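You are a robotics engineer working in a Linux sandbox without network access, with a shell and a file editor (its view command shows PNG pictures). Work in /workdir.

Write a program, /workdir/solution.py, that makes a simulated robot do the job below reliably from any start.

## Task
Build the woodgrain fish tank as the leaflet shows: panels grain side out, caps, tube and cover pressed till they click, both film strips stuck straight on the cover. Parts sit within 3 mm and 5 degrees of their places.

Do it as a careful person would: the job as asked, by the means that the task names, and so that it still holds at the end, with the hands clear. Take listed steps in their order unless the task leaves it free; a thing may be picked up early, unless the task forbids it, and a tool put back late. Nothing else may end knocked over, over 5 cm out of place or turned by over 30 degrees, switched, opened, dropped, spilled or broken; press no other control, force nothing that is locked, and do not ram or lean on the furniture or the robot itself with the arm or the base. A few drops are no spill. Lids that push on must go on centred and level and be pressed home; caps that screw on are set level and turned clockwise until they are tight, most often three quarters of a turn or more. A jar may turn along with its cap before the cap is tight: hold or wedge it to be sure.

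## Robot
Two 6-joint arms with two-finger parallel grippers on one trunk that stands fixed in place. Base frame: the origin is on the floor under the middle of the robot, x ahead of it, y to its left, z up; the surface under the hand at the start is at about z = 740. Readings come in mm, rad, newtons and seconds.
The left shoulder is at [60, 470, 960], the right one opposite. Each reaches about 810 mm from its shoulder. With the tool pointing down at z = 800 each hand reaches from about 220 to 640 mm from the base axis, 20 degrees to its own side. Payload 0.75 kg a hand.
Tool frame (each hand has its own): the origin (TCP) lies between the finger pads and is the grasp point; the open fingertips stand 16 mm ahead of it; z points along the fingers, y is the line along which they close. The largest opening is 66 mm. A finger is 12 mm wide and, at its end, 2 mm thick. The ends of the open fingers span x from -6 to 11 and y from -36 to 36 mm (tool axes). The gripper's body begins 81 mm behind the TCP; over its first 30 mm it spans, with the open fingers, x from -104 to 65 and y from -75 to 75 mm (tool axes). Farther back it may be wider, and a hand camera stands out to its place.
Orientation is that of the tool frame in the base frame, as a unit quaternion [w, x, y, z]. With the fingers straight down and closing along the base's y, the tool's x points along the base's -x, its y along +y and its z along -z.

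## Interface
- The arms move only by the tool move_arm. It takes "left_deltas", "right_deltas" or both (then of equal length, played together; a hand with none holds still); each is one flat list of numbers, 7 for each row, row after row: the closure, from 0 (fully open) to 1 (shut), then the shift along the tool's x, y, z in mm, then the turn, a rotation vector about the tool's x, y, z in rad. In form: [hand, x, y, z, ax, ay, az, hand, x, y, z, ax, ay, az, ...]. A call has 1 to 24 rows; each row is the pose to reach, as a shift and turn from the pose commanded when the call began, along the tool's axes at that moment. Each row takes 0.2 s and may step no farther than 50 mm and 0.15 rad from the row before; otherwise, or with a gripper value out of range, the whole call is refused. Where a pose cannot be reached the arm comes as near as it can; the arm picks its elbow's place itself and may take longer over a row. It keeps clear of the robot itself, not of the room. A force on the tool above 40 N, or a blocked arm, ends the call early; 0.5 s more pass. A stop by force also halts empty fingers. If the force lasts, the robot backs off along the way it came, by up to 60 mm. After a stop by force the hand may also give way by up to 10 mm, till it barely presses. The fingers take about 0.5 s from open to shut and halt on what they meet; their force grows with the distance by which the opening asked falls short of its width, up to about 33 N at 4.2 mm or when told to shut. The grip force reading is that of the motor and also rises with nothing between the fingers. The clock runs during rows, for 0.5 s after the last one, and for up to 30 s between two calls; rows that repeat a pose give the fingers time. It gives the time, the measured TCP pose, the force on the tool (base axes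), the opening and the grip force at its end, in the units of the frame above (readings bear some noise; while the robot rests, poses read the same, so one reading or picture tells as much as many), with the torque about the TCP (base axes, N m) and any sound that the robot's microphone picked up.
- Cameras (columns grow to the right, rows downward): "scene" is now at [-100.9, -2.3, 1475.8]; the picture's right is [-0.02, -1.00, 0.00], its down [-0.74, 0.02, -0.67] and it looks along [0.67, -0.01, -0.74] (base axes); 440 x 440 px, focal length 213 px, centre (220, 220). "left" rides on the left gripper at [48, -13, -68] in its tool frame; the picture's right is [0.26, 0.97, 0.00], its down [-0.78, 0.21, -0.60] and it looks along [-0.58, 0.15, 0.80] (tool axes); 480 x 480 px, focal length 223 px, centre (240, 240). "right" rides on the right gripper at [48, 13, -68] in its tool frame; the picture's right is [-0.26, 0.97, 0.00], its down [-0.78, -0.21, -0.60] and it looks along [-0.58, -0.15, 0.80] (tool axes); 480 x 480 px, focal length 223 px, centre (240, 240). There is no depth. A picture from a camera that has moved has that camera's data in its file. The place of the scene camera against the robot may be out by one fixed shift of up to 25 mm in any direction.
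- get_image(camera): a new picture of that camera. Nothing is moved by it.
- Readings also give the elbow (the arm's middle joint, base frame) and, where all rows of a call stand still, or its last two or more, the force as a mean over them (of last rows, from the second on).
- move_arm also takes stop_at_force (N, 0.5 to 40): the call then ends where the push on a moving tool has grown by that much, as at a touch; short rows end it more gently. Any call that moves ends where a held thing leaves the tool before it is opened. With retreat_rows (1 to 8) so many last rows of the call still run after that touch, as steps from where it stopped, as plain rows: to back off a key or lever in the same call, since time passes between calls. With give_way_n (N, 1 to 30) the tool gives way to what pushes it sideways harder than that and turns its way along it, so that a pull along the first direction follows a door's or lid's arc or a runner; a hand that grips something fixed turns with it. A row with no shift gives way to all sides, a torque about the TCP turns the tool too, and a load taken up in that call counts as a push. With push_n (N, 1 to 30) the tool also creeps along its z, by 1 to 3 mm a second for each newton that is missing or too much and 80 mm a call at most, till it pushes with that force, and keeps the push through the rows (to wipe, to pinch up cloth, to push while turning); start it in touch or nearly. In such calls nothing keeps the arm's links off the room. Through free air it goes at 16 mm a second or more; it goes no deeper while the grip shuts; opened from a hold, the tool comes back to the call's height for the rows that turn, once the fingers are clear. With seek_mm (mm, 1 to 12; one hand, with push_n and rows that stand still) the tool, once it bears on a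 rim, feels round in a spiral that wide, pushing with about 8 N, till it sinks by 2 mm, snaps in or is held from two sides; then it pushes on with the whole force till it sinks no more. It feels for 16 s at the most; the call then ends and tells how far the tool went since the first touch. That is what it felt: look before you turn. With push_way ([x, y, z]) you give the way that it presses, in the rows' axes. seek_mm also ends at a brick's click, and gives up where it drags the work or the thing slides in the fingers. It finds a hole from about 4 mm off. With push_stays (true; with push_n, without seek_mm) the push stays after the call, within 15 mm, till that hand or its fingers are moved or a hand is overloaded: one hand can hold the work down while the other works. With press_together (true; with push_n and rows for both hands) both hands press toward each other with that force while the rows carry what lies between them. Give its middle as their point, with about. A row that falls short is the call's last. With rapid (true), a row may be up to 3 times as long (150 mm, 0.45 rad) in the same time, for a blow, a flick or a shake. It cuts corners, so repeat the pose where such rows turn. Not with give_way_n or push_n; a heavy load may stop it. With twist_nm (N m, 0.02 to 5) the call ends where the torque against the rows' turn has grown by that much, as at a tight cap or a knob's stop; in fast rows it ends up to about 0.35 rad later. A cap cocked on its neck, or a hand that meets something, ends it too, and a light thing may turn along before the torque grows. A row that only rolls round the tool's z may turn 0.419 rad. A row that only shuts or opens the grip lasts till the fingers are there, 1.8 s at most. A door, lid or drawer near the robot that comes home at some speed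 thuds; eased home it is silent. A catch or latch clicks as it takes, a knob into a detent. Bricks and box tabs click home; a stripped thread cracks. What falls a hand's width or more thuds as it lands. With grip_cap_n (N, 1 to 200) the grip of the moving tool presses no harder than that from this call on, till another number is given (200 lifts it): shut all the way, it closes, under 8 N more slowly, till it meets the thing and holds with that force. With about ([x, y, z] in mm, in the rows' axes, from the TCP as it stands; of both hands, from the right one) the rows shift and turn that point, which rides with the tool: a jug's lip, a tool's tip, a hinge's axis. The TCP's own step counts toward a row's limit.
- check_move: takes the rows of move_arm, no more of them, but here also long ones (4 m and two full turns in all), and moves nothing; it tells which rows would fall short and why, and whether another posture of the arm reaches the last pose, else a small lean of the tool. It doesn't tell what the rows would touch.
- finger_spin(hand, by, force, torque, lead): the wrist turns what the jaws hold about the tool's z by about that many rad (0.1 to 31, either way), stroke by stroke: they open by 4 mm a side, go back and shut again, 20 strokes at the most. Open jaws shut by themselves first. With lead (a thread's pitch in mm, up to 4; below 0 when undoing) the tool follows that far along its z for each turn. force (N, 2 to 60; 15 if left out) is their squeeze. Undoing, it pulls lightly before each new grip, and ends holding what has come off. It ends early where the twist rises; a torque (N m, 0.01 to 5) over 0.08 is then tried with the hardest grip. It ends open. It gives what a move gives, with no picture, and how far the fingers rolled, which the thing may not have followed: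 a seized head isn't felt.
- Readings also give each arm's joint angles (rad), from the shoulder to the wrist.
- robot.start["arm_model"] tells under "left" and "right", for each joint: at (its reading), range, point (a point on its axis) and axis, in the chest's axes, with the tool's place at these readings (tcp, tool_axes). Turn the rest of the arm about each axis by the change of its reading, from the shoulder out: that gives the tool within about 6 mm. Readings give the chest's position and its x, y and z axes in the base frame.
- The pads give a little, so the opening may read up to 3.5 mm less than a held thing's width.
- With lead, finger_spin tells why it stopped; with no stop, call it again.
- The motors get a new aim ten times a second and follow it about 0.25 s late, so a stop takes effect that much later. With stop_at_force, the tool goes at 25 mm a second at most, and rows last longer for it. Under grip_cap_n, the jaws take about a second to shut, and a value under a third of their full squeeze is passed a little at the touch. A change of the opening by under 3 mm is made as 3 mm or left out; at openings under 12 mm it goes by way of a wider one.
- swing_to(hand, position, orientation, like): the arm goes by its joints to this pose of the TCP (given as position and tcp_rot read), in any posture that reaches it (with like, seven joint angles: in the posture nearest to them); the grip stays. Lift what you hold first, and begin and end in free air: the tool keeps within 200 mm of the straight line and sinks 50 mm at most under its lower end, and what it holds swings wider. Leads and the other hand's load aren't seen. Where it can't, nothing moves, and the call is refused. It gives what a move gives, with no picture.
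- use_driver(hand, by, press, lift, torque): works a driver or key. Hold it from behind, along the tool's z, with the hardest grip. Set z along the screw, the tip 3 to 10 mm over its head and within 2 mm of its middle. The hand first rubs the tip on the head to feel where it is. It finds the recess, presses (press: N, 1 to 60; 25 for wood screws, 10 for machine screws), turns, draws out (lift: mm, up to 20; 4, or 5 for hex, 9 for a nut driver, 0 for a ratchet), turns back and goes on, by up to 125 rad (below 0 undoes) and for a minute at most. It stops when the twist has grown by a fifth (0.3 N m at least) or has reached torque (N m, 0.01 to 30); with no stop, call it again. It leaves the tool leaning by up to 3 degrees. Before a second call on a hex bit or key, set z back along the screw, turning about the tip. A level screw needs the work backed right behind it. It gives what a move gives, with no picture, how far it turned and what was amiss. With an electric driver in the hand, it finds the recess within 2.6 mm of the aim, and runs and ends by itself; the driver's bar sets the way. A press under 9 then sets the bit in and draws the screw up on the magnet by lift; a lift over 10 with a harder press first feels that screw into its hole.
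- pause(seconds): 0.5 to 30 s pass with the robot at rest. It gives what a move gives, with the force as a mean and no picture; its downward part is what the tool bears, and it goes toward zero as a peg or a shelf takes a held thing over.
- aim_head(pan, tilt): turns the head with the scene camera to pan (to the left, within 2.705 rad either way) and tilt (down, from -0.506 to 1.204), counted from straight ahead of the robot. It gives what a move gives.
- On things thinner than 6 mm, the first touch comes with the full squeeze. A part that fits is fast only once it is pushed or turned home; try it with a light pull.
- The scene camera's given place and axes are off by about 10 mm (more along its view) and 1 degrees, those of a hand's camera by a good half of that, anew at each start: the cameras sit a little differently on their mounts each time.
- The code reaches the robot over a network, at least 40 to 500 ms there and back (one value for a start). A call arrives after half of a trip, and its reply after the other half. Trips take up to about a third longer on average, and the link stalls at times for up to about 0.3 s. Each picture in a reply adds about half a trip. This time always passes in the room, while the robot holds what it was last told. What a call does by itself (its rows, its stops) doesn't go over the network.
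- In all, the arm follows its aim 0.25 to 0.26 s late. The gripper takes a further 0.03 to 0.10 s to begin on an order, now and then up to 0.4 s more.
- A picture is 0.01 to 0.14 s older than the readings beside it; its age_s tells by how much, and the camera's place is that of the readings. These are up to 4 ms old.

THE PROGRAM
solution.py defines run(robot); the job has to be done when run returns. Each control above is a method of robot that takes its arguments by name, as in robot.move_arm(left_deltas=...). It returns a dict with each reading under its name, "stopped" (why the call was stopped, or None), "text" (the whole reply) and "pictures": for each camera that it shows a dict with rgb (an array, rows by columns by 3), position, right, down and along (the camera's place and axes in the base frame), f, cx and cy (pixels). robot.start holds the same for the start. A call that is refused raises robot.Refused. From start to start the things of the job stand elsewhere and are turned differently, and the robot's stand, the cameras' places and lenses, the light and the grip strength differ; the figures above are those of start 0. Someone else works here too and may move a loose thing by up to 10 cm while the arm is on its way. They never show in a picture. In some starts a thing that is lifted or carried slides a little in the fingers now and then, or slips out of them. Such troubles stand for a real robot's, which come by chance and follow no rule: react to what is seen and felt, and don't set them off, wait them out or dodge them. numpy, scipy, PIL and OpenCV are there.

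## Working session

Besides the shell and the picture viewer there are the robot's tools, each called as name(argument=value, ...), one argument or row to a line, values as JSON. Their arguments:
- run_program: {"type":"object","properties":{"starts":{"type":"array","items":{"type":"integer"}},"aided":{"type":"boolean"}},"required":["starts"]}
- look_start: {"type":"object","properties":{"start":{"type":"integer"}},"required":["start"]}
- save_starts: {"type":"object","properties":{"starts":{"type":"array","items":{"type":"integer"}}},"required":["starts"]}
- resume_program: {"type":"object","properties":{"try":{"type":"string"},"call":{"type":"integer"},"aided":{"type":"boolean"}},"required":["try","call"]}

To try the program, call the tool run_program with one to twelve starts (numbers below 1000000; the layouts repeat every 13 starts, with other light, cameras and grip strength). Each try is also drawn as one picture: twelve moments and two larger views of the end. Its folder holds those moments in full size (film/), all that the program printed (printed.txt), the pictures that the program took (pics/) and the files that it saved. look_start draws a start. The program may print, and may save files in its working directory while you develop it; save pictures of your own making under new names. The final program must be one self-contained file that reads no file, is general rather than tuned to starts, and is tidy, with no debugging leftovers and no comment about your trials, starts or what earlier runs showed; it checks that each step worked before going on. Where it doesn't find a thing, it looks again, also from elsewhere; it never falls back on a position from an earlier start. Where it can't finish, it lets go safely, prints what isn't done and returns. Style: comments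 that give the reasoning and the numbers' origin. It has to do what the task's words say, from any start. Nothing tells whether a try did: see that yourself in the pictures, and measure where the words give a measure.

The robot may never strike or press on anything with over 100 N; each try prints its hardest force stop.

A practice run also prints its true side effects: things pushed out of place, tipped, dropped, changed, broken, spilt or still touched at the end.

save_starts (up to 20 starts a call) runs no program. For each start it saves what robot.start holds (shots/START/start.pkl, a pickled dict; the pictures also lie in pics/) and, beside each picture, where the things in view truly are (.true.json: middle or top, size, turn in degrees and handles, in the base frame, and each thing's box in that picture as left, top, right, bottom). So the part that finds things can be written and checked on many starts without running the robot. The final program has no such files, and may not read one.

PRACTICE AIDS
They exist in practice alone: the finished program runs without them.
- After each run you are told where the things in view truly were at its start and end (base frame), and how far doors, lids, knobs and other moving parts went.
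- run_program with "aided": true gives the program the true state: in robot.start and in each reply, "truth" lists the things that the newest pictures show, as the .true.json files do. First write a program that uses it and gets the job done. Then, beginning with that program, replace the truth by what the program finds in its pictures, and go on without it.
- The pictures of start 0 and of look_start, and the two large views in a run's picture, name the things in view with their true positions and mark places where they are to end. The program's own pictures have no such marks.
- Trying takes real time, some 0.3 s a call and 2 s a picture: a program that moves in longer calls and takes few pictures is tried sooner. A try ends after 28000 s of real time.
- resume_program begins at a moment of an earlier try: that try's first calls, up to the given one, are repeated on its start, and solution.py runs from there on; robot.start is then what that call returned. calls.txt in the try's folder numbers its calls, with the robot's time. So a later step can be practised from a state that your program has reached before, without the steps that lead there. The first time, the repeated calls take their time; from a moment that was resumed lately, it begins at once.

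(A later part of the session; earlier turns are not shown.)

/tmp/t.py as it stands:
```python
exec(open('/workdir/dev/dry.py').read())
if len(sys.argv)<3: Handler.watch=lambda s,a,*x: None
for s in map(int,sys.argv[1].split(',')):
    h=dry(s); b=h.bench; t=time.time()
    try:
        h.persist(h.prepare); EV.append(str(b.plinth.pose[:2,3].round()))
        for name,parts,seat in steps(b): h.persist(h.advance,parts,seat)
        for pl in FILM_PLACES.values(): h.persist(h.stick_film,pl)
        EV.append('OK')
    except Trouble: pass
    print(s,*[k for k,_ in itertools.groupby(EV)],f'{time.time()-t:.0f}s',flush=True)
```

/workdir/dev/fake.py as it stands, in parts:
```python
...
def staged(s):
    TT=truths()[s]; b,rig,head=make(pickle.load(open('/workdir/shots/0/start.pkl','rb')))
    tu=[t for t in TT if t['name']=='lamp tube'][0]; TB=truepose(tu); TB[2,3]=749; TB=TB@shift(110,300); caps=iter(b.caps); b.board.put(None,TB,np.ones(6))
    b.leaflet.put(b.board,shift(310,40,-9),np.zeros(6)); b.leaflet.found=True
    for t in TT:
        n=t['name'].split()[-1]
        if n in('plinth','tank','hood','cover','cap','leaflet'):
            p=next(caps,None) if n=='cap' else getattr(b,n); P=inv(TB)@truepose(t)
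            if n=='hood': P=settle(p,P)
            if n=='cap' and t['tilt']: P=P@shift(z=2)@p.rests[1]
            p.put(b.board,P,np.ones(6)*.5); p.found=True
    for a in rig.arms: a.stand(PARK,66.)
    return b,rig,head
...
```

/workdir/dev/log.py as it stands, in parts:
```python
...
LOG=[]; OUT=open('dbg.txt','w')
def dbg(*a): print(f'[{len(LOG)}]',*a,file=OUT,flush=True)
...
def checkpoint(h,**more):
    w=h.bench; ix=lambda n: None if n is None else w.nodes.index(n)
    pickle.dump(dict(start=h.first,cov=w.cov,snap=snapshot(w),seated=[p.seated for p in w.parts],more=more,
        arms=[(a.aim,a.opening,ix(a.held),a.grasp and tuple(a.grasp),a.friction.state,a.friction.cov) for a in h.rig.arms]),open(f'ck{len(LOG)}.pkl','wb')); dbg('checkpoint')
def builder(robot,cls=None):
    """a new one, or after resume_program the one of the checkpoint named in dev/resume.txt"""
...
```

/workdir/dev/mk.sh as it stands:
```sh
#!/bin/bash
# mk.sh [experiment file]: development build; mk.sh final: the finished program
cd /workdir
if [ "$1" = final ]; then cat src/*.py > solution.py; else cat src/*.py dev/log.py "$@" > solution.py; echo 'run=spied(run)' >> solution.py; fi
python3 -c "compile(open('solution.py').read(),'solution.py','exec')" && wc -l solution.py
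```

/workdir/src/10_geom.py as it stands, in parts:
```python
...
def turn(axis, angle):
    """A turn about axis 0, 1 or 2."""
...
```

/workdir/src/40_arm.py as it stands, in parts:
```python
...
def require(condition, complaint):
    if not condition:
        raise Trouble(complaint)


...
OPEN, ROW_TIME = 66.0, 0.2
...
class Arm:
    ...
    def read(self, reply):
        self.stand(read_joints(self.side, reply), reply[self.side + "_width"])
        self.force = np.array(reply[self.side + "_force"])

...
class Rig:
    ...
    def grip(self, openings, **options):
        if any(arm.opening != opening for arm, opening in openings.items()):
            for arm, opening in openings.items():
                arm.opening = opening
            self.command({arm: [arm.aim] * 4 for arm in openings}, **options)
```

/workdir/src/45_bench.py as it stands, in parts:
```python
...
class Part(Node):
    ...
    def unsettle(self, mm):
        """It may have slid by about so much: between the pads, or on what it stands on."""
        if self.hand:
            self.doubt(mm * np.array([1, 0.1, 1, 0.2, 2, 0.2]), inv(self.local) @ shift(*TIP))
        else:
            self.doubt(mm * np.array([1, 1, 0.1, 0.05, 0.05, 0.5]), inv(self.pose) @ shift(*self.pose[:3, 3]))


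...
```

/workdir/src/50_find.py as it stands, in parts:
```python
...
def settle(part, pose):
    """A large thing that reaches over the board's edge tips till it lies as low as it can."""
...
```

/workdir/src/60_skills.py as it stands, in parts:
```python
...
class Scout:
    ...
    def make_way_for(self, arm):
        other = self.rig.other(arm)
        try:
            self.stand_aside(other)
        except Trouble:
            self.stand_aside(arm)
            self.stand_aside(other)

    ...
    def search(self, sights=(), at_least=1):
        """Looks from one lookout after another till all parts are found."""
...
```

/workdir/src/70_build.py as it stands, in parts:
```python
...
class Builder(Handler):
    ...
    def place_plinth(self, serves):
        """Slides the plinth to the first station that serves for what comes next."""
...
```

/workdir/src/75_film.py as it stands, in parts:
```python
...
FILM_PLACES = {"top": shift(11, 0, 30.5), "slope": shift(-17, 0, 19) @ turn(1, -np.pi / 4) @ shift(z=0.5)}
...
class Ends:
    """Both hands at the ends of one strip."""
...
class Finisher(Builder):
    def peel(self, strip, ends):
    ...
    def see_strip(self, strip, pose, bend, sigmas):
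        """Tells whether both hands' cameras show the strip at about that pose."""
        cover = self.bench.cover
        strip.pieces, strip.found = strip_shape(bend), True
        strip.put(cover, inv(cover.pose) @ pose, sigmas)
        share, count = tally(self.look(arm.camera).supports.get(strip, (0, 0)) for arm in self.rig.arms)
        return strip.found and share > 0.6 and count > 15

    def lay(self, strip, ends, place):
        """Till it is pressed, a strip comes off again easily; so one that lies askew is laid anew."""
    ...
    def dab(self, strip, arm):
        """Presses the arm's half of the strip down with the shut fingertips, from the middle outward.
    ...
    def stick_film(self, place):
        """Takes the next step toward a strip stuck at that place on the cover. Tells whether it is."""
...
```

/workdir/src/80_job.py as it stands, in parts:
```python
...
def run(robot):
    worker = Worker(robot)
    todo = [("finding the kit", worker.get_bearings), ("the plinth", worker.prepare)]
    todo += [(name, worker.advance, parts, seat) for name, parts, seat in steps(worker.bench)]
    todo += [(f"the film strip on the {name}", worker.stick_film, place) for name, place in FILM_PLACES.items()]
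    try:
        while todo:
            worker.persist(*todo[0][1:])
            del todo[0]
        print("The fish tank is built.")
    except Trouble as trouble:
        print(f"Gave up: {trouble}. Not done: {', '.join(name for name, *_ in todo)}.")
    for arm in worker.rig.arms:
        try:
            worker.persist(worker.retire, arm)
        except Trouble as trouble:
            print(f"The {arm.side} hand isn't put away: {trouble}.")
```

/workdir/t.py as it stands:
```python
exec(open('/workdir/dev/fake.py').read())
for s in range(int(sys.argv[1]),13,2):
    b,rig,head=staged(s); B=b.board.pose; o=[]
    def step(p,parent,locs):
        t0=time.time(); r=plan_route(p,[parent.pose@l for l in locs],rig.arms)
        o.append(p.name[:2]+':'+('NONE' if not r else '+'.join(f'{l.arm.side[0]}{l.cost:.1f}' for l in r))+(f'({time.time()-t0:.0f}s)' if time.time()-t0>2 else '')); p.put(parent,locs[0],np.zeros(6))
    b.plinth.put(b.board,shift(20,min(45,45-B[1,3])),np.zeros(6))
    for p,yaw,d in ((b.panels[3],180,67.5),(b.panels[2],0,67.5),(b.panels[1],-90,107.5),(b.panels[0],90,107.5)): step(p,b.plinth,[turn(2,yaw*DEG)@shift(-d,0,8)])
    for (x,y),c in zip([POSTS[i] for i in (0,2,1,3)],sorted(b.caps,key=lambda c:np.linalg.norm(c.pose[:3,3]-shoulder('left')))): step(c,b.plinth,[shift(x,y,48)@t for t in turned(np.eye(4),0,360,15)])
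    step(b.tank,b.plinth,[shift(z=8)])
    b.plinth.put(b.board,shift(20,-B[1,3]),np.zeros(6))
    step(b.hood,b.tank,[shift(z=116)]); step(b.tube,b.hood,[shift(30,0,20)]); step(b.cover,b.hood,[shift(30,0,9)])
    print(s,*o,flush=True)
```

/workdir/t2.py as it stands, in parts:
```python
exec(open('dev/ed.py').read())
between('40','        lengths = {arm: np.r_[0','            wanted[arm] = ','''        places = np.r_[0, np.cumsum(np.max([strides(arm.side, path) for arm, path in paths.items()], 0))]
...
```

```bash
cd /workdir && python3 - <<'E'
s=open('dev/fake.py').read()
s=s.replace("            if n=='hood': P=settle(p,P)","            if n in('plinth','tank') and P[0,0]<0: P=P@turn(2,np.pi)\n            if n=='hood': P=settle(p,P)")
open('dev/fake.py','w').write(s)
E
cp /tmp/t.py dev/t_dry.py; (python3 dev/t_dry.py 8 & python3 dev/t_dry.py 9; wait); cat src/75_film.py
```

```text
8 slide [511.  14.] panL >ho panL capL capR tanL hooR tubR covR film OK 9s
9 slide [461.  11.] panL >ho panL capL capR slide capR tanL hooR tubR covR film OK 12s
# ----------------------------------------------------------------------------
# The film strips. They are limp, so each hand pinches one overhanging end by
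# its faces and the two carry a strip between them.
# ----------------------------------------------------------------------------

BEND = 34.0  # degrees: the flattest that a hand can point with its palm clear of the board
BITE = 11.0  # how much of an end the pads take

# The strips' places on the cover: the middles of its flat top and of its slope.
FILM_PLACES = {"top": shift(11, 0, 30.5), "slope": shift(-17, 0, 19) @ turn(1, -np.pi / 4) @ shift(z=0.5)}

# Stages of a hand: its opening, and how far its lower finger is outward and upward of where it holds the end.
ABOVE, BESIDE, UNDER = (22, 18, 30), (22, 18, -13), (22, -0.5, -20)
# Fingers shut on the flat strip would drive it lengthwise, so the lower one first raises the end to their slant.
SHUTTING = ((22, 0, -2), (14, 0, -1), (6, 0, -1), (0, 0, 1))
# The hands come together as they rise, so that the strip peels off from both ends instead of being stretched.
PEELING = ((0, -4, 12), (0, -9, 24), (0, -12, 40), (0, -6, 55))
FACING, AWAY = (0, -1, 30), (6, 25, 17)


def end_pose(side, slant, way_round, opening, out, up):
    """The tool's pose against the strip. It may come at a slant, and with its camera on either side."""
    end = turn(2, np.pi * (side == "right")) @ shift(0, FOLD + out, up) @ turn(0, BEND * DEG)
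    return (end @ shift(0, TAB - BITE / 2, opening / 2) @ turn(2, slant * DEG) @ turn(0, np.pi / 2)
            @ turn(2, way_round * DEG) @ shift(z=BITE / 2 - TIP_CORNERS[0, 2]))


class Ends:
    """Both hands at the ends of one strip."""

    def __init__(self, rig, strip, place):
        self.rig, cover, room = rig, strip.world.cover, Room(standing(strip.world, strip))
        over = cover.pose @ FILM_PLACES["top"]
        self.route = [shift(z=over[2, 3] - strip.pose[2, 3]) @ strip.pose, over]
        stages = [(strip.pose, stage) for stage in (ABOVE, BESIDE, UNDER, SHUTTING[0])]
        stages += [(frame, PEELING[-1]) for frame in (strip.pose, *self.route)]
        stages += [(cover.pose @ place, stage) for stage in (FACING, (AWAY[0], 0, 0), AWAY)]

        def cost(arm, way):
            angles = [arm.solve(frame @ end_pose(arm.side, *way, *stage)) for frame, stage in stages]
            if all(room.admits_arm(arm, q, stage[0]) for q, (_, stage) in zip(angles, stages)):
                return arm.strain(np.array(angles)).max() + abs(way[0]) / 20 + way[1] / 360
            return np.inf

        self.offset = np.eye(4)  # how far from the planned spots the fingers shut
        self.ways, self.trim = {}, np.zeros(6)
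        for arm in rig.arms:
            least, self.ways[arm] = min((cost(arm, way), way) for way in itertools.product(range(-30, 31, 10), (0, 180)))
            require(np.isfinite(least), "no room for a hand at the film strip's end")

    def pose(self, arm, stage):
        return end_pose(arm.side, *self.ways[arm], *stage)

    def move(self, frames, stages, speed, free=True):
        """Takes the hands, in step, through these stages at these poses of the strip."""
        paths = {}
        for arm in self.rig.arms:
            arm.opening = stages[-1][0]
            paths[arm] = arm.line(*(frame @ self.pose(arm, stage) for frame in frames for stage in stages), steps=8)
            require(np.isfinite(arm.strain(np.array(paths[arm]))).all(), "out of reach")
        require(self.rig.follow(paths, speed, free), "stopped on the way")

    def halves(self):
        """Where the strip would be by each hand, if that holds it as planned."""
        return [arm.tool.pose @ inv(self.pose(arm, (0, 0, 0))) for arm in self.rig.arms]

    def between(self):
        """The pose of the strip when it is taut between the hands."""
        halves = self.halves()
        left, right = apply(halves[0], FOLD * EY), apply(halves[1], -FOLD * EY)
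        along = unit(left - right)
        across = unit(np.cross(along, sum(halves)[:3, 2]))
        pose = shift(*(left + right) / 2)
        pose[:3, :3] = np.column_stack([across, along, np.cross(across, along)])
        return pose

    def lower(self, frame, heights):
        """Brings the strip down taut, as slack would stick as a hump. Each hand aims 1.8 mm farther out
        than it is, for a pull of about 2 N. That also bends the arms aside, which each step trims out."""
        for height in heights:
            left, right = self.halves()
            out = (left - right)[:3, 3] @ frame[:3, 1] / 2 + 1.8
            self.move([frame @ twist(self.trim)], [(0, out, height)], 20, free=False)
            if height > 0:
                self.trim -= 0.6 * untwist(inv(frame @ shift(z=height)) @ self.between())


def touches(strip, arm):
    """Poses in which the shut fingertips touch the arm's half of the strip, every 22 mm."""
    room = Room(standing(strip.world))
    spots = apply(strip.pose, np.outer(np.arange(0.5, 4) * TAB * SIDE[arm.side], EY) + 0.5 * EZ)

    def poses_with(attitude):
        corners = apply(attitude, np.vstack([TIP_CORNERS + side * EY for side in (-2, 2)]))
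        depths = -corners @ strip.pose[:3, 2]
        return np.array([shift(*spot - corners[depths > depths.max() - 1].mean(0)) @ attitude for spot in spots])

    def strain(poses):
        return arm.strain(arm.solve(shift(z=25) @ poses)).max()

    # Straight down, the hands don't reach so high; they lean toward their shoulders.
    axis = unit(np.cross(EZ, shoulder(arm.side) - spots[0]))
    attitudes = [twist([0, 0, 0, *lean * DEG * axis]) @ pose for lean in (25, 40) for pose in turned(turn(1, np.pi), 0, 360, 45)]
    for poses in sorted(map(poses_with, attitudes), key=strain):
        if np.isfinite(strain(poses)) and all(room.admits_arm(arm, q, 0) for q in arm.solve(shift(z=3) @ poses)):
            return poses
    raise Trouble("no way to press the film strip down")


class Finisher(Builder):
    def peel(self, strip, ends):
        arms = self.rig.arms
        self.rig.grip({arm: ABOVE[0] for arm in arms})
        for arm in arms:
            self.travel(arm, arm.solve(strip.pose @ ends.pose(arm, ABOVE)))
        for stage in (BESIDE, UNDER):
            for arm in arms:
                self.look(arm.camera)
            require(strip.found, "the film strip has been moved")
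            ends.move([strip.pose], [stage], 40)
        strip.found = False
        for stage in SHUTTING:
            ends.move([strip.pose], [stage], 25)
        ends.offset = flattened(inv(strip.pose) @ ends.between())
        for stage in PEELING:
            ends.move([strip.pose], [stage], 25, free=False)
        for other in self.bench.strips:
            other.doubt([0 if other.seated else 3] * 2 + [0] * 4)

    def see_strip(self, strip, pose, bend, sigmas):
        """Tells whether both hands' cameras show the strip at about that pose."""
        cover = self.bench.cover
        strip.pieces, strip.found = strip_shape(bend), True
        strip.put(cover, inv(cover.pose) @ pose, sigmas)
        share, count = tally(self.look(arm.camera).supports.get(strip, (0, 0)) for arm in self.rig.arms)
        return strip.found and share > 0.6 and count > 15

    def lay(self, strip, ends, place):
        """Till it is pressed, a strip comes off again easily; so one that lies askew is laid anew."""
        cover, rig, aim = self.bench.cover, self.rig, place @ ends.offset
        ends.move(ends.route, PEELING[-1:], 90)
        for last in (False, False, True):
            ends.move([cover.pose @ aim], [FACING], 50)
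            ends.lower(cover.pose @ aim, (14, 10))
            require(self.see_strip(strip, ends.between(), BEND, [3, 0, 1, 0.3, 2, 1.5]), "the film strip has slipped out")
            ends.lower(cover.pose @ aim, (7, 4.5, 2.5, -1))
            self.see_strip(strip, cover.pose @ place, BEND, [3, 0, 0.3, 0.1, 0.3, 1.5])
            miss = flattened(inv(place) @ strip.local)
            if last or abs(miss[0, 3]) + FOLD * abs(yaw_of(miss)) < 2.2:
                break
            ends.move([cover.pose @ aim], PEELING[:2], 20, free=False)
            aim = aim @ inv(miss)
        rig.command({arm: [arm.pushing(arm.tool.pose, np.zeros(3))] * 2 for arm in rig.arms})
        rig.grip({arm: AWAY[0] for arm in rig.arms})
        ends.move([ends.between()], [AWAY], 20, free=False)
        strip.seated = True

    def dab(self, strip, arm):
        """Presses the arm's half of the strip down with the shut fingertips, from the middle outward.

        On the slope the push leans only half as far as the face does, so that the tank doesn't tip."""
        way, poses = -unit(strip.pose[:3, 2] + EZ), touches(strip, arm)
        self.rig.grip({arm: 0.0})
        self.travel(arm, arm.solve(shift(z=25) @ poses[0]))
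        for last, pose in zip([poses[0], *poses], poses):
            self.rig.follow({arm: arm.line(shift(*-7 * way) @ last, shift(*-7 * way) @ pose, pose)}, 35, free=False)
            self.rig.command({arm: [arm.pushing(pose, force * way) for force in (4, 8, 8, 8)]})
        self.withdraw(arm, [-25 * way])

    def stick_film(self, place):
        """Takes the next step toward a strip stuck at that place on the cover. Tells whether it is."""
        bench, arms = self.bench, self.rig.arms
        if not all(part.found for part in bench.parts):
            self.search()
        for arm in arms:
            self.make_way_for(arm)
        strip = next((strip for strip in bench.strips if strip.found and not strip.seated), None)
        require(strip and bench.cover.found, "a part isn't in sight")
        try:
            ends = Ends(self.rig, strip, place)
        except Trouble:
            self.place_plinth(lambda: Ends(self.rig, strip, place))
            return False
        self.peel(strip, ends)
        self.lay(strip, ends, place)
        self.rig.grip({arm: OPEN / 3 for arm in arms})
        bench.plinth.unsettle(1)
        require(self.see_strip(strip, bench.cover.pose @ place, 0, [2, 2, 0.2, 0.1, 0.3, 1]), "the film strip doesn't lie flat")
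        for arm in arms:
            self.make_way_for(arm)
            self.dab(strip, arm)
        return True
```

```bash
cd /workdir && cat src/40_arm.py
```

```text
# ----------------------------------------------------------------------------
# Moving the arms. Paths are lists of true joint angles; the errors of the
# readings and the joints' friction are added on the way to the command.
# ----------------------------------------------------------------------------

class Trouble(Exception):
    """A step went wrong in a way that a new look and a new plan may mend."""


def require(condition, complaint):
    if not condition:
        raise Trouble(complaint)


class Friction:
    """A joint stops short of its command by a bias (its load) plus half its dead band,
    signed by the way it came. A filter per joint learns both as the arm moves."""

    # Command less reading, in rad, for a stretched arm; the shoulder's shrinks with its load.
    TYPICAL = np.array([[0, 2.5], [-25, 21], [-5, 4], [0, 2], [-2.5, 2], [0, 2]]) * 1e-3
    SCATTER = 0.0025

    def __init__(self):
        self.state = self.TYPICAL.copy()
        self.drift = np.array([np.diag([0.002, 0.08 * half]) ** 2 for half in self.TYPICAL[:, 1]])
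        self.cov = 9 * self.drift

    @staticmethod
    def load(q):
        lever = UPPER_ARM[2] * np.sin(q[1]) + UPPER_ARM[0] * np.cos(q[1]) + FOREARM * np.sin(q[1] + q[2])
        return np.array([1, 0.25 + lever / 700, 1, 1, 1, 1])

    def lag(self, q, way=0):
        return (self.state[:, 0] + way * self.state[:, 1]) * self.load(q)

    def learn(self, q, lag, way, travel):
        self.cov += self.drift * min(travel + 0.03, 1.0)
        for j in np.flatnonzero(way):
            h = np.array([1, way[j]]) * self.load(q)[j]
            gain = self.cov[j] @ h / (h @ self.cov[j] @ h + self.SCATTER ** 2)
            self.state[j] += gain * (lag[j] - h @ self.state[j])
            self.cov[j] -= np.outer(gain, h @ self.cov[j])


OPEN, ROW_TIME = 66.0, 0.2
# The joints' ranges less a margin, cut short where the elbow or the wrist would come straight.
LIMITS = np.array([[-1.0, 2.0], [-1.0, 1.2], [0.45, 2.7], [-2.9, 2.9], [0.25, 2.12], [-2.97, 2.97]])
STIFFNESS = np.array([100, 350, 350, 60, 115, 30])  # N m / rad: read torque against command less reading
PARK = np.array([-0.35, -0.3, 1.9, 0, 1.54, 0])  # high up at the side, out of the scene camera's way


@functools.lru_cache(None)
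def hand_points(side, opening):
    """Points all over a hand, and the room that each needs: none at the fingertips, 6 mm at the palm."""
    fingers = [skin(finger_shape(sign)[:2], 4) + [0, sign * opening / 2, 0] for sign in (1, -1)]
    roots = [skin(finger_shape(sign)[2:], 10) + [0, sign * opening / 2, 0] for sign in (1, -1)]
    points = np.vstack([*fingers, *roots, skin(palm_shape(side), 13)])
    return points, np.minimum(0.08 * (16 - points[:, 2]), 6)


class Arm:
    def __init__(self, world, side):
        self.side, self.tool, self.friction = side, Tool(world, side), Friction()
        # The mount as the task gives it: 15 degrees round the tool, leaning in by 36.7 degrees.
        mount = turn(2, -15 * DEG * SIDE[side]) @ shift(49.2, 0, -68) @ turn(1, -36.7 * DEG) @ turn(2, 90 * DEG)
        self.camera = Node(world, side, self.tool, mount)
        self.camera.doubt([4, 4, 5, 0.5, 0.5, 0.5])
        self.fingers = [Fixture(world, "finger", self.tool, pieces=finger_shape(sign)) for sign in (1, -1)]
        self.limbs = [*self.fingers, Fixture(world, "palm", self.tool, pieces=palm_shape(side)),
                      Fixture(world, "forearm", self.tool, pieces=forearm_shape())]
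        self.aim, self.opening, self.width, self.force = None, OPEN, OPEN, np.zeros(3)
        self.held = self.grasp = None

    def limb_frames(self, angles, opening):
        forearm = shift(z=-HAND) @ turn(2, SIDE[self.side] * angles[5]) @ turn(1, -angles[4])
        return [shift(y=opening / 2), shift(y=-opening / 2), np.eye(4), forearm]

    def stand(self, joints, width):
        self.tool.moved_to(joints)
        self.width = width
        for limb, frame in zip(self.limbs, self.limb_frames(joints, width)):
            limb.local = frame

    def read(self, reply):
        self.stand(read_joints(self.side, reply), reply[self.side + "_width"])
        self.force = np.array(reply[self.side + "_force"])

    def feels(self, grasp):
        """Whether the shut fingers stand at the grasp's width; the pads give by up to 3.5 mm."""
        return max(grasp.width - 4.5, 0.3) < self.width < grasp.width + 2.5

    def pieces(self, angles, opening):
        pose = self.pose_at(angles)
        return [(piece, pose @ frame) for limb, frame in zip(self.limbs, self.limb_frames(angles, opening))
                for piece in limb.pieces]

    def cloud(self, angles, opening):
        """The hand and forearm as points with margins, in the tool's frame."""
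        points, margins = hand_points(self.side, round(opening))
        bone = apply(self.limb_frames(angles, opening)[3], np.outer(np.linspace(0, -FOREARM, 8), EZ))
        return np.vstack([points, bone]), np.r_[margins, np.full(len(bone), 50)]

    def strain(self, angles):
        """Grows as a joint nears its limit, and is infinite beyond."""
        readings = angles - self.tool.local[:6]
        room = np.minimum(readings - LIMITS[:, 0], LIMITS[:, 1] - readings)
        return np.where((room > 0).all(-1), 2 * np.exp(-room / 0.12).sum(-1), np.inf)

    def solve(self, pose):
        return inverse(self.side, inv(self.tool.origin) @ pose)

    def pose_at(self, angles):
        return self.tool.origin @ forward(self.side, angles)

    def line(self, *goals, steps=0):
        """The path of straight moves through these poses, each in so many steps or as many as it needs."""
        poses = []
        for start, goal in zip((self.tool.pose, *goals), goals):
            way = untwist(inv(start) @ goal)
            count = steps or int(max(np.linalg.norm(way[:3]) / 8, np.linalg.norm(way[3:]) / 0.08)) + 1
            poses += [start @ twist(way * (i + 1) / count) for i in range(count)]
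        return list(self.solve(np.array(poses)))

    def reading_for(self, angles):
        return angles - self.tool.basis(angles - self.tool.local[:6]) @ self.tool.local

    def pushing(self, pose, force):
        """The command that bends the joints' springs so far that the hand, held at the pose, exerts the force."""
        q = self.reading_for(self.solve(pose))
        torques = force @ jacobian(self.side, q, apply(forward(self.side, q), TIP))[:3] / 1000
        return q + self.friction.lag(q, np.clip(torques / 0.2, -1, 1)) + torques / STIFFNESS

    def rows(self, commands):
        origin = inv(forward(self.side, self.aim))
        return [float(value) for q in commands
                for value in (1 - self.opening / OPEN, *untwist(origin @ forward(self.side, q)))]


def strides(side, path):
    """The length of each step of a path. A radian of the hand's turn, or of any joint's,
    counts as 340 mm, as the limits for a row (50 mm, 0.15 rad) have it."""
    poses = [forward(side, q) for q in path]
    steps = np.array([untwist(inv(a) @ b) for a, b in zip(poses, poses[1:])])
    turns = np.maximum(np.linalg.norm(steps[:, 3:], axis=1), np.abs(np.diff(path, axis=0)).max(1))
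    return np.maximum(np.linalg.norm(steps[:, :3], axis=1), 340 * turns) + 1e-6


def resample(path, places, ticks):
    return np.stack([np.interp(ticks, places, column) for column in path.T], 1)


class Rig:
    """The robot's two arms."""

    def __init__(self, robot, world):
        self.robot, self.clicks = robot, 0
        self.arms = self.left, self.right = [Arm(world, side) for side in SIDE]
        self.take(robot.start)

    def other(self, arm):
        return self.right if arm is self.left else self.left

    def take(self, reply):
        for arm in self.arms:
            arm.read(reply)
        self.clicks += bool(re.search("heard:.*(snap|click)", reply["text"]))
        return reply

    def swing(self, arm, angles):
        """The one move to an absolute pose; after it the commanded pose is known."""
        pose = forward(arm.side, angles)
        self.take(self.robot.swing_to(hand=arm.side, position=pose[:3, 3].tolist(),
                                      orientation=np.roll(Rotation.from_matrix(pose[:3, :3]).as_quat(), 1).tolist(),
                                      like=np.insert(angles, 2, 0).tolist()))
        arm.aim = angles

    def command(self, tracks, **options):
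        """Plays equally long lists of commanded joint angles, with rows put in where a step
        is too long for one. Tells whether they ran to their end."""
        tracks = {arm: np.array([arm.aim, *track]) for arm, track in tracks.items()}
        splits = np.max([strides(arm.side, track) for arm, track in tracks.items()], 0) // 47 + 1
        ticks = np.concatenate([i + np.arange(1, n + 1) / n for i, n in enumerate(splits)])
        for first in range(0, len(ticks), 24):
            batch = {arm: resample(track, np.arange(len(track)), ticks[first:first + 24]) for arm, track in tracks.items()}
            rows = {arm.side + "_deltas": arm.rows(track) for arm, track in batch.items()}
            reply = self.take(self.robot.move_arm(**rows, **options))
            cut_short = reply["stopped"] or "out of reach" in reply["text"]
            for arm, track in batch.items():
                arm.aim = arm.tool.joints if cut_short else track[-1]
            if cut_short:
                return False
        return True

    def follow(self, paths, speed=210.0, free=True, **options):
        """Moves arms along their paths, point by point together (mm/s). `free` says that they touch nothing.

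        The last command is held for two rows while the joints catch up, and then put in the
        middle of the dead band, where they stay put instead of creeping on."""
        paths = {arm: np.array([arm.tool.angles, *path]) for arm, path in paths.items()}
        places = np.r_[0, np.cumsum(np.max([strides(arm.side, path) for arm, path in paths.items()], 0))]
        count = int(places[-1] / (ROW_TIME * speed)) + 1
        tracks, wanted = {}, {}
        for arm, path in paths.items():
            angles = resample(path, places, np.linspace(0, places[-1], count + 1))
            wanted[arm] = np.array([arm.reading_for(q) for q in angles])
            ways = np.clip(np.diff(wanted[arm], axis=0) * count / 0.001, -1, 1)
            track = [q + arm.friction.lag(q, way) for q, way in zip(wanted[arm][1:], ways)]
            tracks[arm] = track + [track[-1]] * 2 + [wanted[arm][-1] + arm.friction.lag(wanted[arm][-1])]
        done = self.command(tracks, **options)
        if done and free:
            for arm, q in wanted.items():
                way = np.sign(q[-1] - q[-2]) * (np.abs(q[-1] - q[-2]) * count > Friction.SCATTER)
                arm.friction.learn(q[-1], tracks[arm][-2] - arm.tool.joints, way, np.abs(q[-1] - q[0]).max())
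        return done

    def grip(self, openings, **options):
        if any(arm.opening != opening for arm, opening in openings.items()):
            for arm, opening in openings.items():
                arm.opening = opening
            self.command({arm: [arm.aim] * 4 for arm in openings}, **options)
```

```bash
cd /workdir && cat dev/ed.py && python3 - <<'E'
exec(open('dev/ed.py').read())
s=open('src/75_film.py').read()
i=s.index('    def stick_film(self, place):')
s=s[:i]+'''    def lay_film(self, place):
        """Takes the next step toward a strip laid at that place on the cover. Tells whether it is."""
        bench = self.bench
        if not all(part.found for part in bench.parts):
            self.search()
        for arm in self.rig.arms:
            self.make_way_for(arm)
        strip = next((strip for strip in bench.strips if strip.found and not strip.seated), None)
        require(strip and bench.cover.found, "a part isn't in sight")
        try:
            ends = Ends(self.rig, strip, place)
        except Trouble:
            self.place_plinth(lambda: Ends(self.rig, strip, place))
            return False
        self.peel(strip, ends)
        self.lay(strip, ends, place)
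        return True

    def press_film(self, place):
        bench, arms = self.bench, self.rig.arms
        strip = min(bench.strips, key=lambda strip: np.linalg.norm(strip.pose - bench.cover.pose @ place))
        self.rig.grip({arm: OPEN / 3 for arm in arms})
        bench.plinth.unsettle(1)
        require(self.see_strip(strip, bench.cover.pose @ place, 0, [2, 2, 0.2, 0.1, 0.3, 1]), "the film strip doesn't lie flat")
        for arm in arms:
            self.make_way_for(arm)
            self.dab(strip, arm)
        return True
'''
open('src/75_film.py','w').write(s)
s=open('src/80_job.py').read()
s=s.replace('''    todo += [(f"the film strip on the {name}", worker.stick_film, place) for name, place in FILM_PLACES.items()]
''','''    todo += [(f"{doing} the film strip on the {name}", step, place) for name, place in FILM_PLACES.items()
             for doing, step in (("laying", worker.lay_film), ("pressing", worker.press_film))]
''')
open('src/80_job.py','w').write(s)
E
cat > exp/full.py <<'E'
# the whole job, with a checkpoint before each step; after a resume it skips the steps done
_W,_persist=Worker,Worker.persist
def persist(s,step,*a):
    s.count=getattr(s,'count',-1)+1
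    if s.count<s.more.get('count',0): return
    if s.count: checkpoint(s,count=s.count)
    dbg('=====',s.count,step.__name__,a[0][0].name if a and isinstance(a[0],list) else '',f'clock {LOG[-1]["rep"].get("clock") if LOG else 0}')
    _persist(s,step,*a)
Worker.persist=persist
def Worker(robot): return builder(robot,_W)
E
dev/mk.sh exp/full.py; cat dev/d.sh; df -h /workdir | tail -1; du -sh runs; free -g | head -2
```

```text
def sub(f,a,b):
    f=f if '/' in f else __import__('glob').glob(f'/workdir/src/{f}*')[0]
    s=open(f).read(); assert s.count(a)==1,(f,a,s.count(a)); open(f,'w').write(s.replace(a,b))
def between(f,a,b,new):
    """replaces from the start of a up to (not including) b; b=None: to the end"""
    f=f if '/' in f else __import__('glob').glob(f'/workdir/src/{f}*')[0]
    s=open(f).read(); assert s.count(a)==1,(f,a,s.count(a)); i=s.index(a); j=len(s) if b is None else s.index(b,i+1); open(f,'w').write(s[:i]+new+s[j:])
2321 solution.py
#!/bin/bash
# d.sh run [first call] [last call]: the debug log, shortened
awk -v a=${2:-0} -v b=${3:-99999} '/^\[/{n=substr($1,2)+0} n>=a && n<=b' /workdir/runs/$1/dbg.txt | grep -v '^ \|checkpoint\|^$' | sed 's/finger\* [0-9./]* \?//g; s/  */ /g' | cut -c1-190
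/dev/vda        252G  4.4G   77G   6% /
2.2G	runs
               total        used        free      shared  buff/cache   available
Mem:               3           0           3           0           0           3
```

run_program(
  starts=[39,40,41,42,43,44],
  aided=true,
)

```text
start 39: the program ran to its end; ended at 1080 s after 445 calls; force stops 3, the hardest at 46 N; side effects: aq cap2 is still touched; picture: runs/026_start39/film.png
truly, at the start (base frame, mm): fish tank plinth middle [509.0, 30.0, 777.0], turned -90.0 degrees; long woodgrain panel middle [394.0, 280.0, 777.0], turned -90.0 degrees; long woodgrain panel middle [432.0, 280.0, 777.0], turned -90.0 degrees; short woodgrain panel middle [318.0, 280.0, 777.0], turned -90.0 degrees; short woodgrain panel middle [356.0, 280.0, 777.0], turned -90.0 degrees; small clear tank middle [537.0, 270.0, 809.0], turned -90.0 degrees; small tank hood middle [530.0, -344.0, 764.0], turned 92.0 degrees; small woodgrain film strip middle [310.0, 0.0, 772.0], turned -90.0 degrees; small woodgrain film strip middle [365.0, 0.0, 772.0], turned -90.0 degrees; corner cap middle [318.0, 111.0, 758.0], turned -24.0 degrees; corner cap middle [344.0, -188.0, 758.0], turned -176.0 degrees; corner cap middle [697.0, -268.0, 749.0], turned 96.0 degrees; corner cap middle [374.0, -146.0, 758.0], turned 137.0 degrees; lamp tube middle [335.0, -300.0, 768.0], turned -90.0 degrees; light cover middle [401.0, -342.0, 764.0], turned 88.0 degrees; wooden panel stand middle [377.0, 280.0, 758.0], turned -90.0 degrees
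truly, at the end (base frame, mm): fish tank plinth middle [458.0, 14.0, 777.0], turned -91.0 degrees; long woodgrain panel middle [524.0, 13.0, 777.0], turned 89.0 degrees; long woodgrain panel middle [391.0, 15.0, 777.0], turned -91.0 degrees; short woodgrain panel middle [460.0, 121.0, 777.0], turned 179.0 degrees; short woodgrain panel middle [456.0, -92.0, 777.0], turned -1.0 degrees; small clear tank middle [537.0, 271.0, 809.0], turned -90.0 degrees; small tank hood middle [530.0, -344.0, 764.0], turned 92.0 degrees; small woodgrain film strip middle [310.0, 0.0, 772.0], turned -90.0 degrees; small woodgrain film strip middle [365.0, 0.0, 772.0], turned -90.0 degrees; corner cap middle [527.0, 121.0, 807.0], turned 136.0 degrees; corner cap middle [524.0, -94.0, 807.0], turned -68.0 degrees; corner cap middle [394.0, -91.0, 933.0], turned 2.0 degrees; corner cap middle [392.0, 123.0, 807.0], turned 75.0 degrees; lamp tube middle [335.0, -300.0, 768.0], turned -90.0 degrees; light cover middle [386.0, -353.0, 764.0], turned 93.0 degrees; waxed film block middle [337.0, 0.0, 761.0], turned -90.0 degrees
Gave up: no hand can take it there. Not done: the front right cap, the tank, the hood, the tube, the cover, laying the film strip on the top, pressing the film strip on the top, laying the film strip on the slope, pressing the film strip on the slope.
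The right hand isn't put away: no place to set down the cap.
calls 445 pics 141 real 1370 in calls 1252

start 40: the program ran to its end; ended at 1155 s after 566 calls; force stops 0; side effects: none; picture: runs/026_start40/film.png
truly, at the start (base frame, mm): fish tank plinth middle [548.0, 47.0, 777.0], turned -89.0 degrees; long woodgrain panel middle [440.0, 326.0, 777.0], turned -89.0 degrees; long woodgrain panel middle [478.0, 326.0, 777.0], turned -89.0 degrees; short woodgrain panel middle [364.0, 325.0, 777.0], turned -89.0 degrees; short woodgrain panel middle [402.0, 326.0, 777.0], turned -89.0 degrees; small clear tank middle [582.0, 317.0, 809.0], turned -89.0 degrees; small tank hood middle [630.0, -256.0, 764.0], turned -10.0 degrees; small woodgrain film strip middle [358.0, 45.0, 772.0], turned -89.0 degrees; small woodgrain film strip middle [413.0, 46.0, 772.0], turned -89.0 degrees; corner cap middle [366.0, -59.0, 758.0], turned -95.0 degrees; corner cap middle [419.0, -128.0, 758.0], turned 9.0 degrees; corner cap middle [455.0, -133.0, 758.0], turned -104.0 degrees; corner cap middle [580.0, -110.0, 758.0], turned 71.0 degrees; lamp tube middle [386.0, -255.0, 768.0], turned -89.0 degrees; light cover middle [467.0, -334.0, 764.0], turned -88.0 degrees; waxed film block middle [385.0, 45.0, 761.0], turned -89.0 degrees
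truly, at the end (base frame, mm): fish tank plinth middle [511.0, 18.0, 777.0], turned -89.0 degrees; long woodgrain panel middle [578.0, 19.0, 777.0], turned 91.0 degrees; long woodgrain panel middle [444.0, 17.0, 777.0], turned -89.0 degrees; short woodgrain panel middle [509.0, 125.0, 777.0], turned -179.0 degrees; short woodgrain panel middle [513.0, -89.0, 777.0], turned 1.0 degrees; small clear tank middle [511.0, 18.0, 817.0], turned -89.0 degrees; small tank hood middle [511.0, 18.0, 887.0], turned -89.0 degrees; small woodgrain film strip middle [551.0, 26.0, 911.0], turned -89.0 degrees; small woodgrain film strip middle [524.0, 19.0, 900.0], turned -89.0 degrees; corner cap middle [576.0, 127.0, 807.0], turned -11.0 degrees; light cover middle [541.0, 19.0, 896.0], turned -89.0 degrees; wooden panel stand middle [419.0, 326.0, 758.0], turned -89.0 degrees; wooden tube rest middle [387.0, -255.0, 761.0], turned -89.0 degrees; folded teal t-shirt middle [529.0, -719.0, 769.0], turned -89.0 degrees
The fish tank is built.
calls 566 pics 148 real 1345 in calls 1254

start 41: the program ran to its end; ended at 1143 s after 532 calls; force stops 0; side effects: none; picture: runs/026_start41/film.png
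truly, at the start (base frame, mm): fish tank plinth middle [500.0, 50.0, 777.0], turned -90.0 degrees; long woodgrain panel middle [394.0, 330.0, 777.0], turned -90.0 degrees; long woodgrain panel middle [432.0, 330.0, 777.0], turned -90.0 degrees; short woodgrain panel middle [318.0, 330.0, 777.0], turned -90.0 degrees; short woodgrain panel middle [356.0, 330.0, 777.0], turned -90.0 degrees; small clear tank middle [537.0, 320.0, 809.0], turned -90.0 degrees; small tank hood middle [540.0, -250.0, 764.0], turned -90.0 degrees; small woodgrain film strip middle [310.0, 50.0, 772.0], turned -90.0 degrees; small woodgrain film strip middle [365.0, 50.0, 772.0], turned -90.0 degrees; corner cap middle [366.0, 191.0, 758.0], turned 52.0 degrees; corner cap middle [359.0, -83.0, 758.0], turned 98.0 degrees; corner cap middle [415.0, -102.0, 758.0], turned -90.0 degrees; corner cap middle [364.0, -127.0, 758.0], turned 159.0 degrees; lamp tube middle [335.0, -250.0, 768.0], turned -90.0 degrees; light cover middle [417.0, -250.0, 764.0], turned -90.0 degrees; waxed film block middle [338.0, 50.0, 761.0], turned -90.0 degrees
truly, at the end (base frame, mm): fish tank plinth middle [461.0, 29.0, 777.0], turned -90.0 degrees; long woodgrain panel middle [528.0, 29.0, 777.0], turned 90.0 degrees; long woodgrain panel middle [395.0, 30.0, 777.0], turned -90.0 degrees; short woodgrain panel middle [461.0, -77.0, 777.0], turned 0.0 degrees; short woodgrain panel middle [461.0, 136.0, 777.0], turned 180.0 degrees; small clear tank middle [461.0, 28.0, 817.0], turned -90.0 degrees; small tank hood middle [462.0, 29.0, 887.0], turned -90.0 degrees; small woodgrain film strip middle [503.0, 29.0, 911.0], turned -89.0 degrees; small woodgrain film strip middle [475.0, 30.0, 901.0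], turned -90.0 degrees; corner cap middle [529.0, 136.0, 807.0], turned -35.0 degrees; corner cap middle [528.0, -79.0, 807.0], turned -131.0 degrees; light cover middle [492.0, 29.0, 896.0], turned -90.0 degrees; wooden panel stand middle [378.0, 330.0, 758.0], turned -90.0 degrees; wooden tube rest middle [335.0, -250.0, 761.0], turned -90.0 degrees; folded teal t-shirt middle [479.0, -719.0, 769.0], turned -89.0 degrees; folded teal t-shirt middle [496.0, -714.0, 749.0], turned -91.0 degrees
The fish tank is built.
calls 532 pics 142 real 1291 in calls 1201

start 42: the program ran to its end; ended at 1204 s after 594 calls; force stops 0; side effects: none; picture: runs/026_start42/film.png
truly, at the start (base frame, mm): fish tank plinth middle [546.0, 25.0, 777.0], turned -81.0 degrees; long woodgrain panel middle [444.0, 280.0, 777.0], turned -90.0 degrees; long woodgrain panel middle [482.0, 280.0, 777.0], turned -90.0 degrees; short woodgrain panel middle [368.0, 280.0, 777.0], turned -90.0 degrees; short woodgrain panel middle [406.0, 280.0, 777.0], turned -90.0 degrees; small clear tank middle [587.0, 270.0, 809.0], turned -90.0 degrees; small tank hood middle [676.0, -338.0, 763.0], turned -94.0 degrees; small woodgrain film strip middle [360.0, 0.0, 772.0], turned -90.0 degrees; small woodgrain film strip middle [415.0, 0.0, 772.0], turned -90.0 degrees; corner cap middle [384.0, 86.0, 758.0], turned -150.0 degrees; corner cap middle [561.0, -138.0, 758.0], turned 163.0 degrees; corner cap middle [519.0, -217.0, 758.0], turned 96.0 degrees; corner cap middle [592.0, -173.0, 758.0], turned 12.0 degrees; lamp tube middle [385.0, -300.0, 768.0], turned -90.0 degrees; light cover middle [467.0, -300.0, 764.0], turned -90.0 degrees; waxed film block middle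 [388.0, 0.0, 761.0], turned -90.0 degrees
truly, at the end (base frame, mm): fish tank plinth middle [511.0, -6.0, 777.0], turned -90.0 degrees; long woodgrain panel middle [577.0, -6.0, 777.0], turned 90.0 degrees; long woodgrain panel middle [444.0, -5.0, 777.0], turned -90.0 degrees; short woodgrain panel middle [511.0, 102.0, 777.0], turned 180.0 degrees; short woodgrain panel middle [511.0, -112.0, 777.0], turned 0.0 degrees; small clear tank middle [511.0, -5.0, 817.0], turned -90.0 degrees; small tank hood middle [512.0, -5.0, 887.0], turned -90.0 degrees; small woodgrain film strip middle [552.0, -4.0, 912.0], turned -89.0 degrees; small woodgrain film strip middle [526.0, -5.0, 902.0], turned -89.0 degrees; corner cap middle [578.0, 102.0, 807.0], turned -67.0 degrees; corner cap middle [443.0, -113.0, 807.0], turned -32.0 degrees; light cover middle [542.0, -5.0, 896.0], turned -90.0 degrees; wooden tube rest middle [385.0, -300.0, 761.0], turned -90.0 degrees; wooden panel stand middle [420.0, 281.0, 758.0], turned -90.0 degrees
The fish tank is built.
calls 594 pics 164 real 1423 in calls 1310

start 43: the program ran to its end; ended at 1235 s after 564 calls; force stops 0; side effects: none; picture: runs/026_start43/film.png
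truly, at the start (base frame, mm): fish tank plinth middle [534.0, 95.0, 777.0], turned -90.0 degrees; long woodgrain panel middle [394.0, 380.0, 777.0], turned -90.0 degrees; long woodgrain panel middle [432.0, 380.0, 777.0], turned -90.0 degrees; short woodgrain panel middle [318.0, 380.0, 777.0], turned -90.0 degrees; short woodgrain panel middle [356.0, 380.0, 777.0], turned -90.0 degrees; small clear tank middle [537.0, 370.0, 809.0], turned -90.0 degrees; small tank hood middle [589.0, -282.0, 764.0], turned -117.0 degrees; small woodgrain film strip middle [310.0, 100.0, 772.0], turned -90.0 degrees; small woodgrain film strip middle [365.0, 100.0, 772.0], turned -90.0 degrees; corner cap middle [336.0, 9.0, 758.0], turned -164.0 degrees; corner cap middle [550.0, -68.0, 758.0], turned 78.0 degrees; corner cap middle [587.0, -45.0, 758.0], turned -172.0 degrees; corner cap middle [433.0, -65.0, 758.0], turned -135.0 degrees; lamp tube middle [335.0, -200.0, 768.0], turned -90.0 degrees; light cover middle [417.0, -200.0, 764.0], turned -90.0 degrees; wooden tube rest middle [335.0, -200.0, 761.0], turned -90.0 degrees
truly, at the end (base frame, mm): fish tank plinth middle [461.0, 63.0, 777.0], turned -89.0 degrees; long woodgrain panel middle [528.0, 64.0, 777.0], turned 91.0 degrees; long woodgrain panel middle [394.0, 62.0, 777.0], turned -89.0 degrees; short woodgrain panel middle [459.0, 170.0, 777.0], turned -179.0 degrees; small clear tank middle [462.0, 62.0, 817.0], turned -89.0 degrees; small tank hood middle [463.0, 62.0, 887.0], turned -89.0 degrees; small woodgrain film strip middle [504.0, 63.0, 911.0], turned -89.0 degrees; small woodgrain film strip middle [475.0, 61.0, 900.0], turned -89.0 degrees; corner cap middle [527.0, 171.0, 807.0], turned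 -178.0 degrees; light cover middle [493.0, 63.0, 896.0], turned -89.0 degrees; wooden panel stand middle [381.0, 380.0, 758.0], turned -90.0 degrees; wooden tube rest middle [337.0, -200.0, 761.0], turned -90.0 degrees; folded teal t-shirt middle [479.0, -669.0, 769.0], turned -89.0 degrees; folded teal t-shirt middle [496.0, -664.0, 749.0], turned -91.0 degrees
The fish tank is built.
calls 564 pics 152 real 1452 in calls 1361

start 44: the program ran to its end; ended at 695 s after 308 calls; force stops 0; side effects: none; picture: runs/026_start44/film.png
truly, at the start (base frame, mm): fish tank plinth middle [483.0, 122.0, 777.0], turned -84.0 degrees; long woodgrain panel middle [394.0, 380.0, 777.0], turned -90.0 degrees; long woodgrain panel middle [432.0, 380.0, 777.0], turned -90.0 degrees; short woodgrain panel middle [318.0, 380.0, 777.0], turned -90.0 degrees; short woodgrain panel middle [356.0, 380.0, 777.0], turned -90.0 degrees; small clear tank middle [537.0, 370.0, 809.0], turned -90.0 degrees; small tank hood middle [599.0, -252.0, 764.0], turned 179.0 degrees; small woodgrain film strip middle [310.0, 100.0, 772.0], turned -90.0 degrees; small woodgrain film strip middle [365.0, 100.0, 772.0], turned -90.0 degrees; corner cap middle [323.0, -89.0, 758.0], turned 101.0 degrees; corner cap middle [588.0, -48.0, 758.0], turned 33.0 degrees; corner cap middle [605.0, -101.0, 758.0], turned -17.0 degrees; corner cap middle [633.0, -131.0, 748.0], turned -104.0 degrees; lamp tube middle [335.0, -200.0, 768.0], turned -90.0 degrees; light cover middle [417.0, -200.0, 764.0], turned -90.0 degrees; wooden tube rest middle [335.0, -200.0, 761.0], turned -90.0 degrees
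truly, at the end (base frame, mm): fish tank plinth middle [468.0, 41.0, 777.0], turned -89.0 degrees; long woodgrain panel middle [535.0, 41.0, 777.0], turned 91.0 degrees; long woodgrain panel middle [402.0, 40.0, 777.0], turned -89.0 degrees; short woodgrain panel middle [467.0, 147.0, 777.0], turned -179.0 degrees; short woodgrain panel middle [469.0, -66.0, 777.0], turned 1.0 degrees; small clear tank middle [537.0, 370.0, 809.0], turned -90.0 degrees; small tank hood middle [599.0, -252.0, 764.0], turned 179.0 degrees; small woodgrain film strip middle [310.0, 100.0, 772.0], turned -90.0 degrees; small woodgrain film strip middle [365.0, 100.0, 772.0], turned -90.0 degrees; corner cap middle [534.0, 149.0, 807.0], turned 105.0 degrees; corner cap middle [588.0, -48.0, 758.0], turned 33.0 degrees; corner cap middle [537.0, -66.0, 807.0], turned 12.0 degrees; corner cap middle [399.0, 148.0, 807.0], turned 28.0 degrees; lamp tube middle [335.0, -200.0, 768.0], turned -90.0 degrees; light cover middle [417.0, -200.0, 764.0], turned -90.0 degrees; wooden panel stand middle [375.0, 380.0, 758.0], turned -90.0 degrees
Gave up: no hand can take it there. Not done: the front right cap, the tank, the hood, the tube, the cover, laying the film strip on the top, pressing the film strip on the top, laying the film strip on the slope, pressing the film strip on the slope.
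calls 308 pics 91 real 820 in calls 669
```

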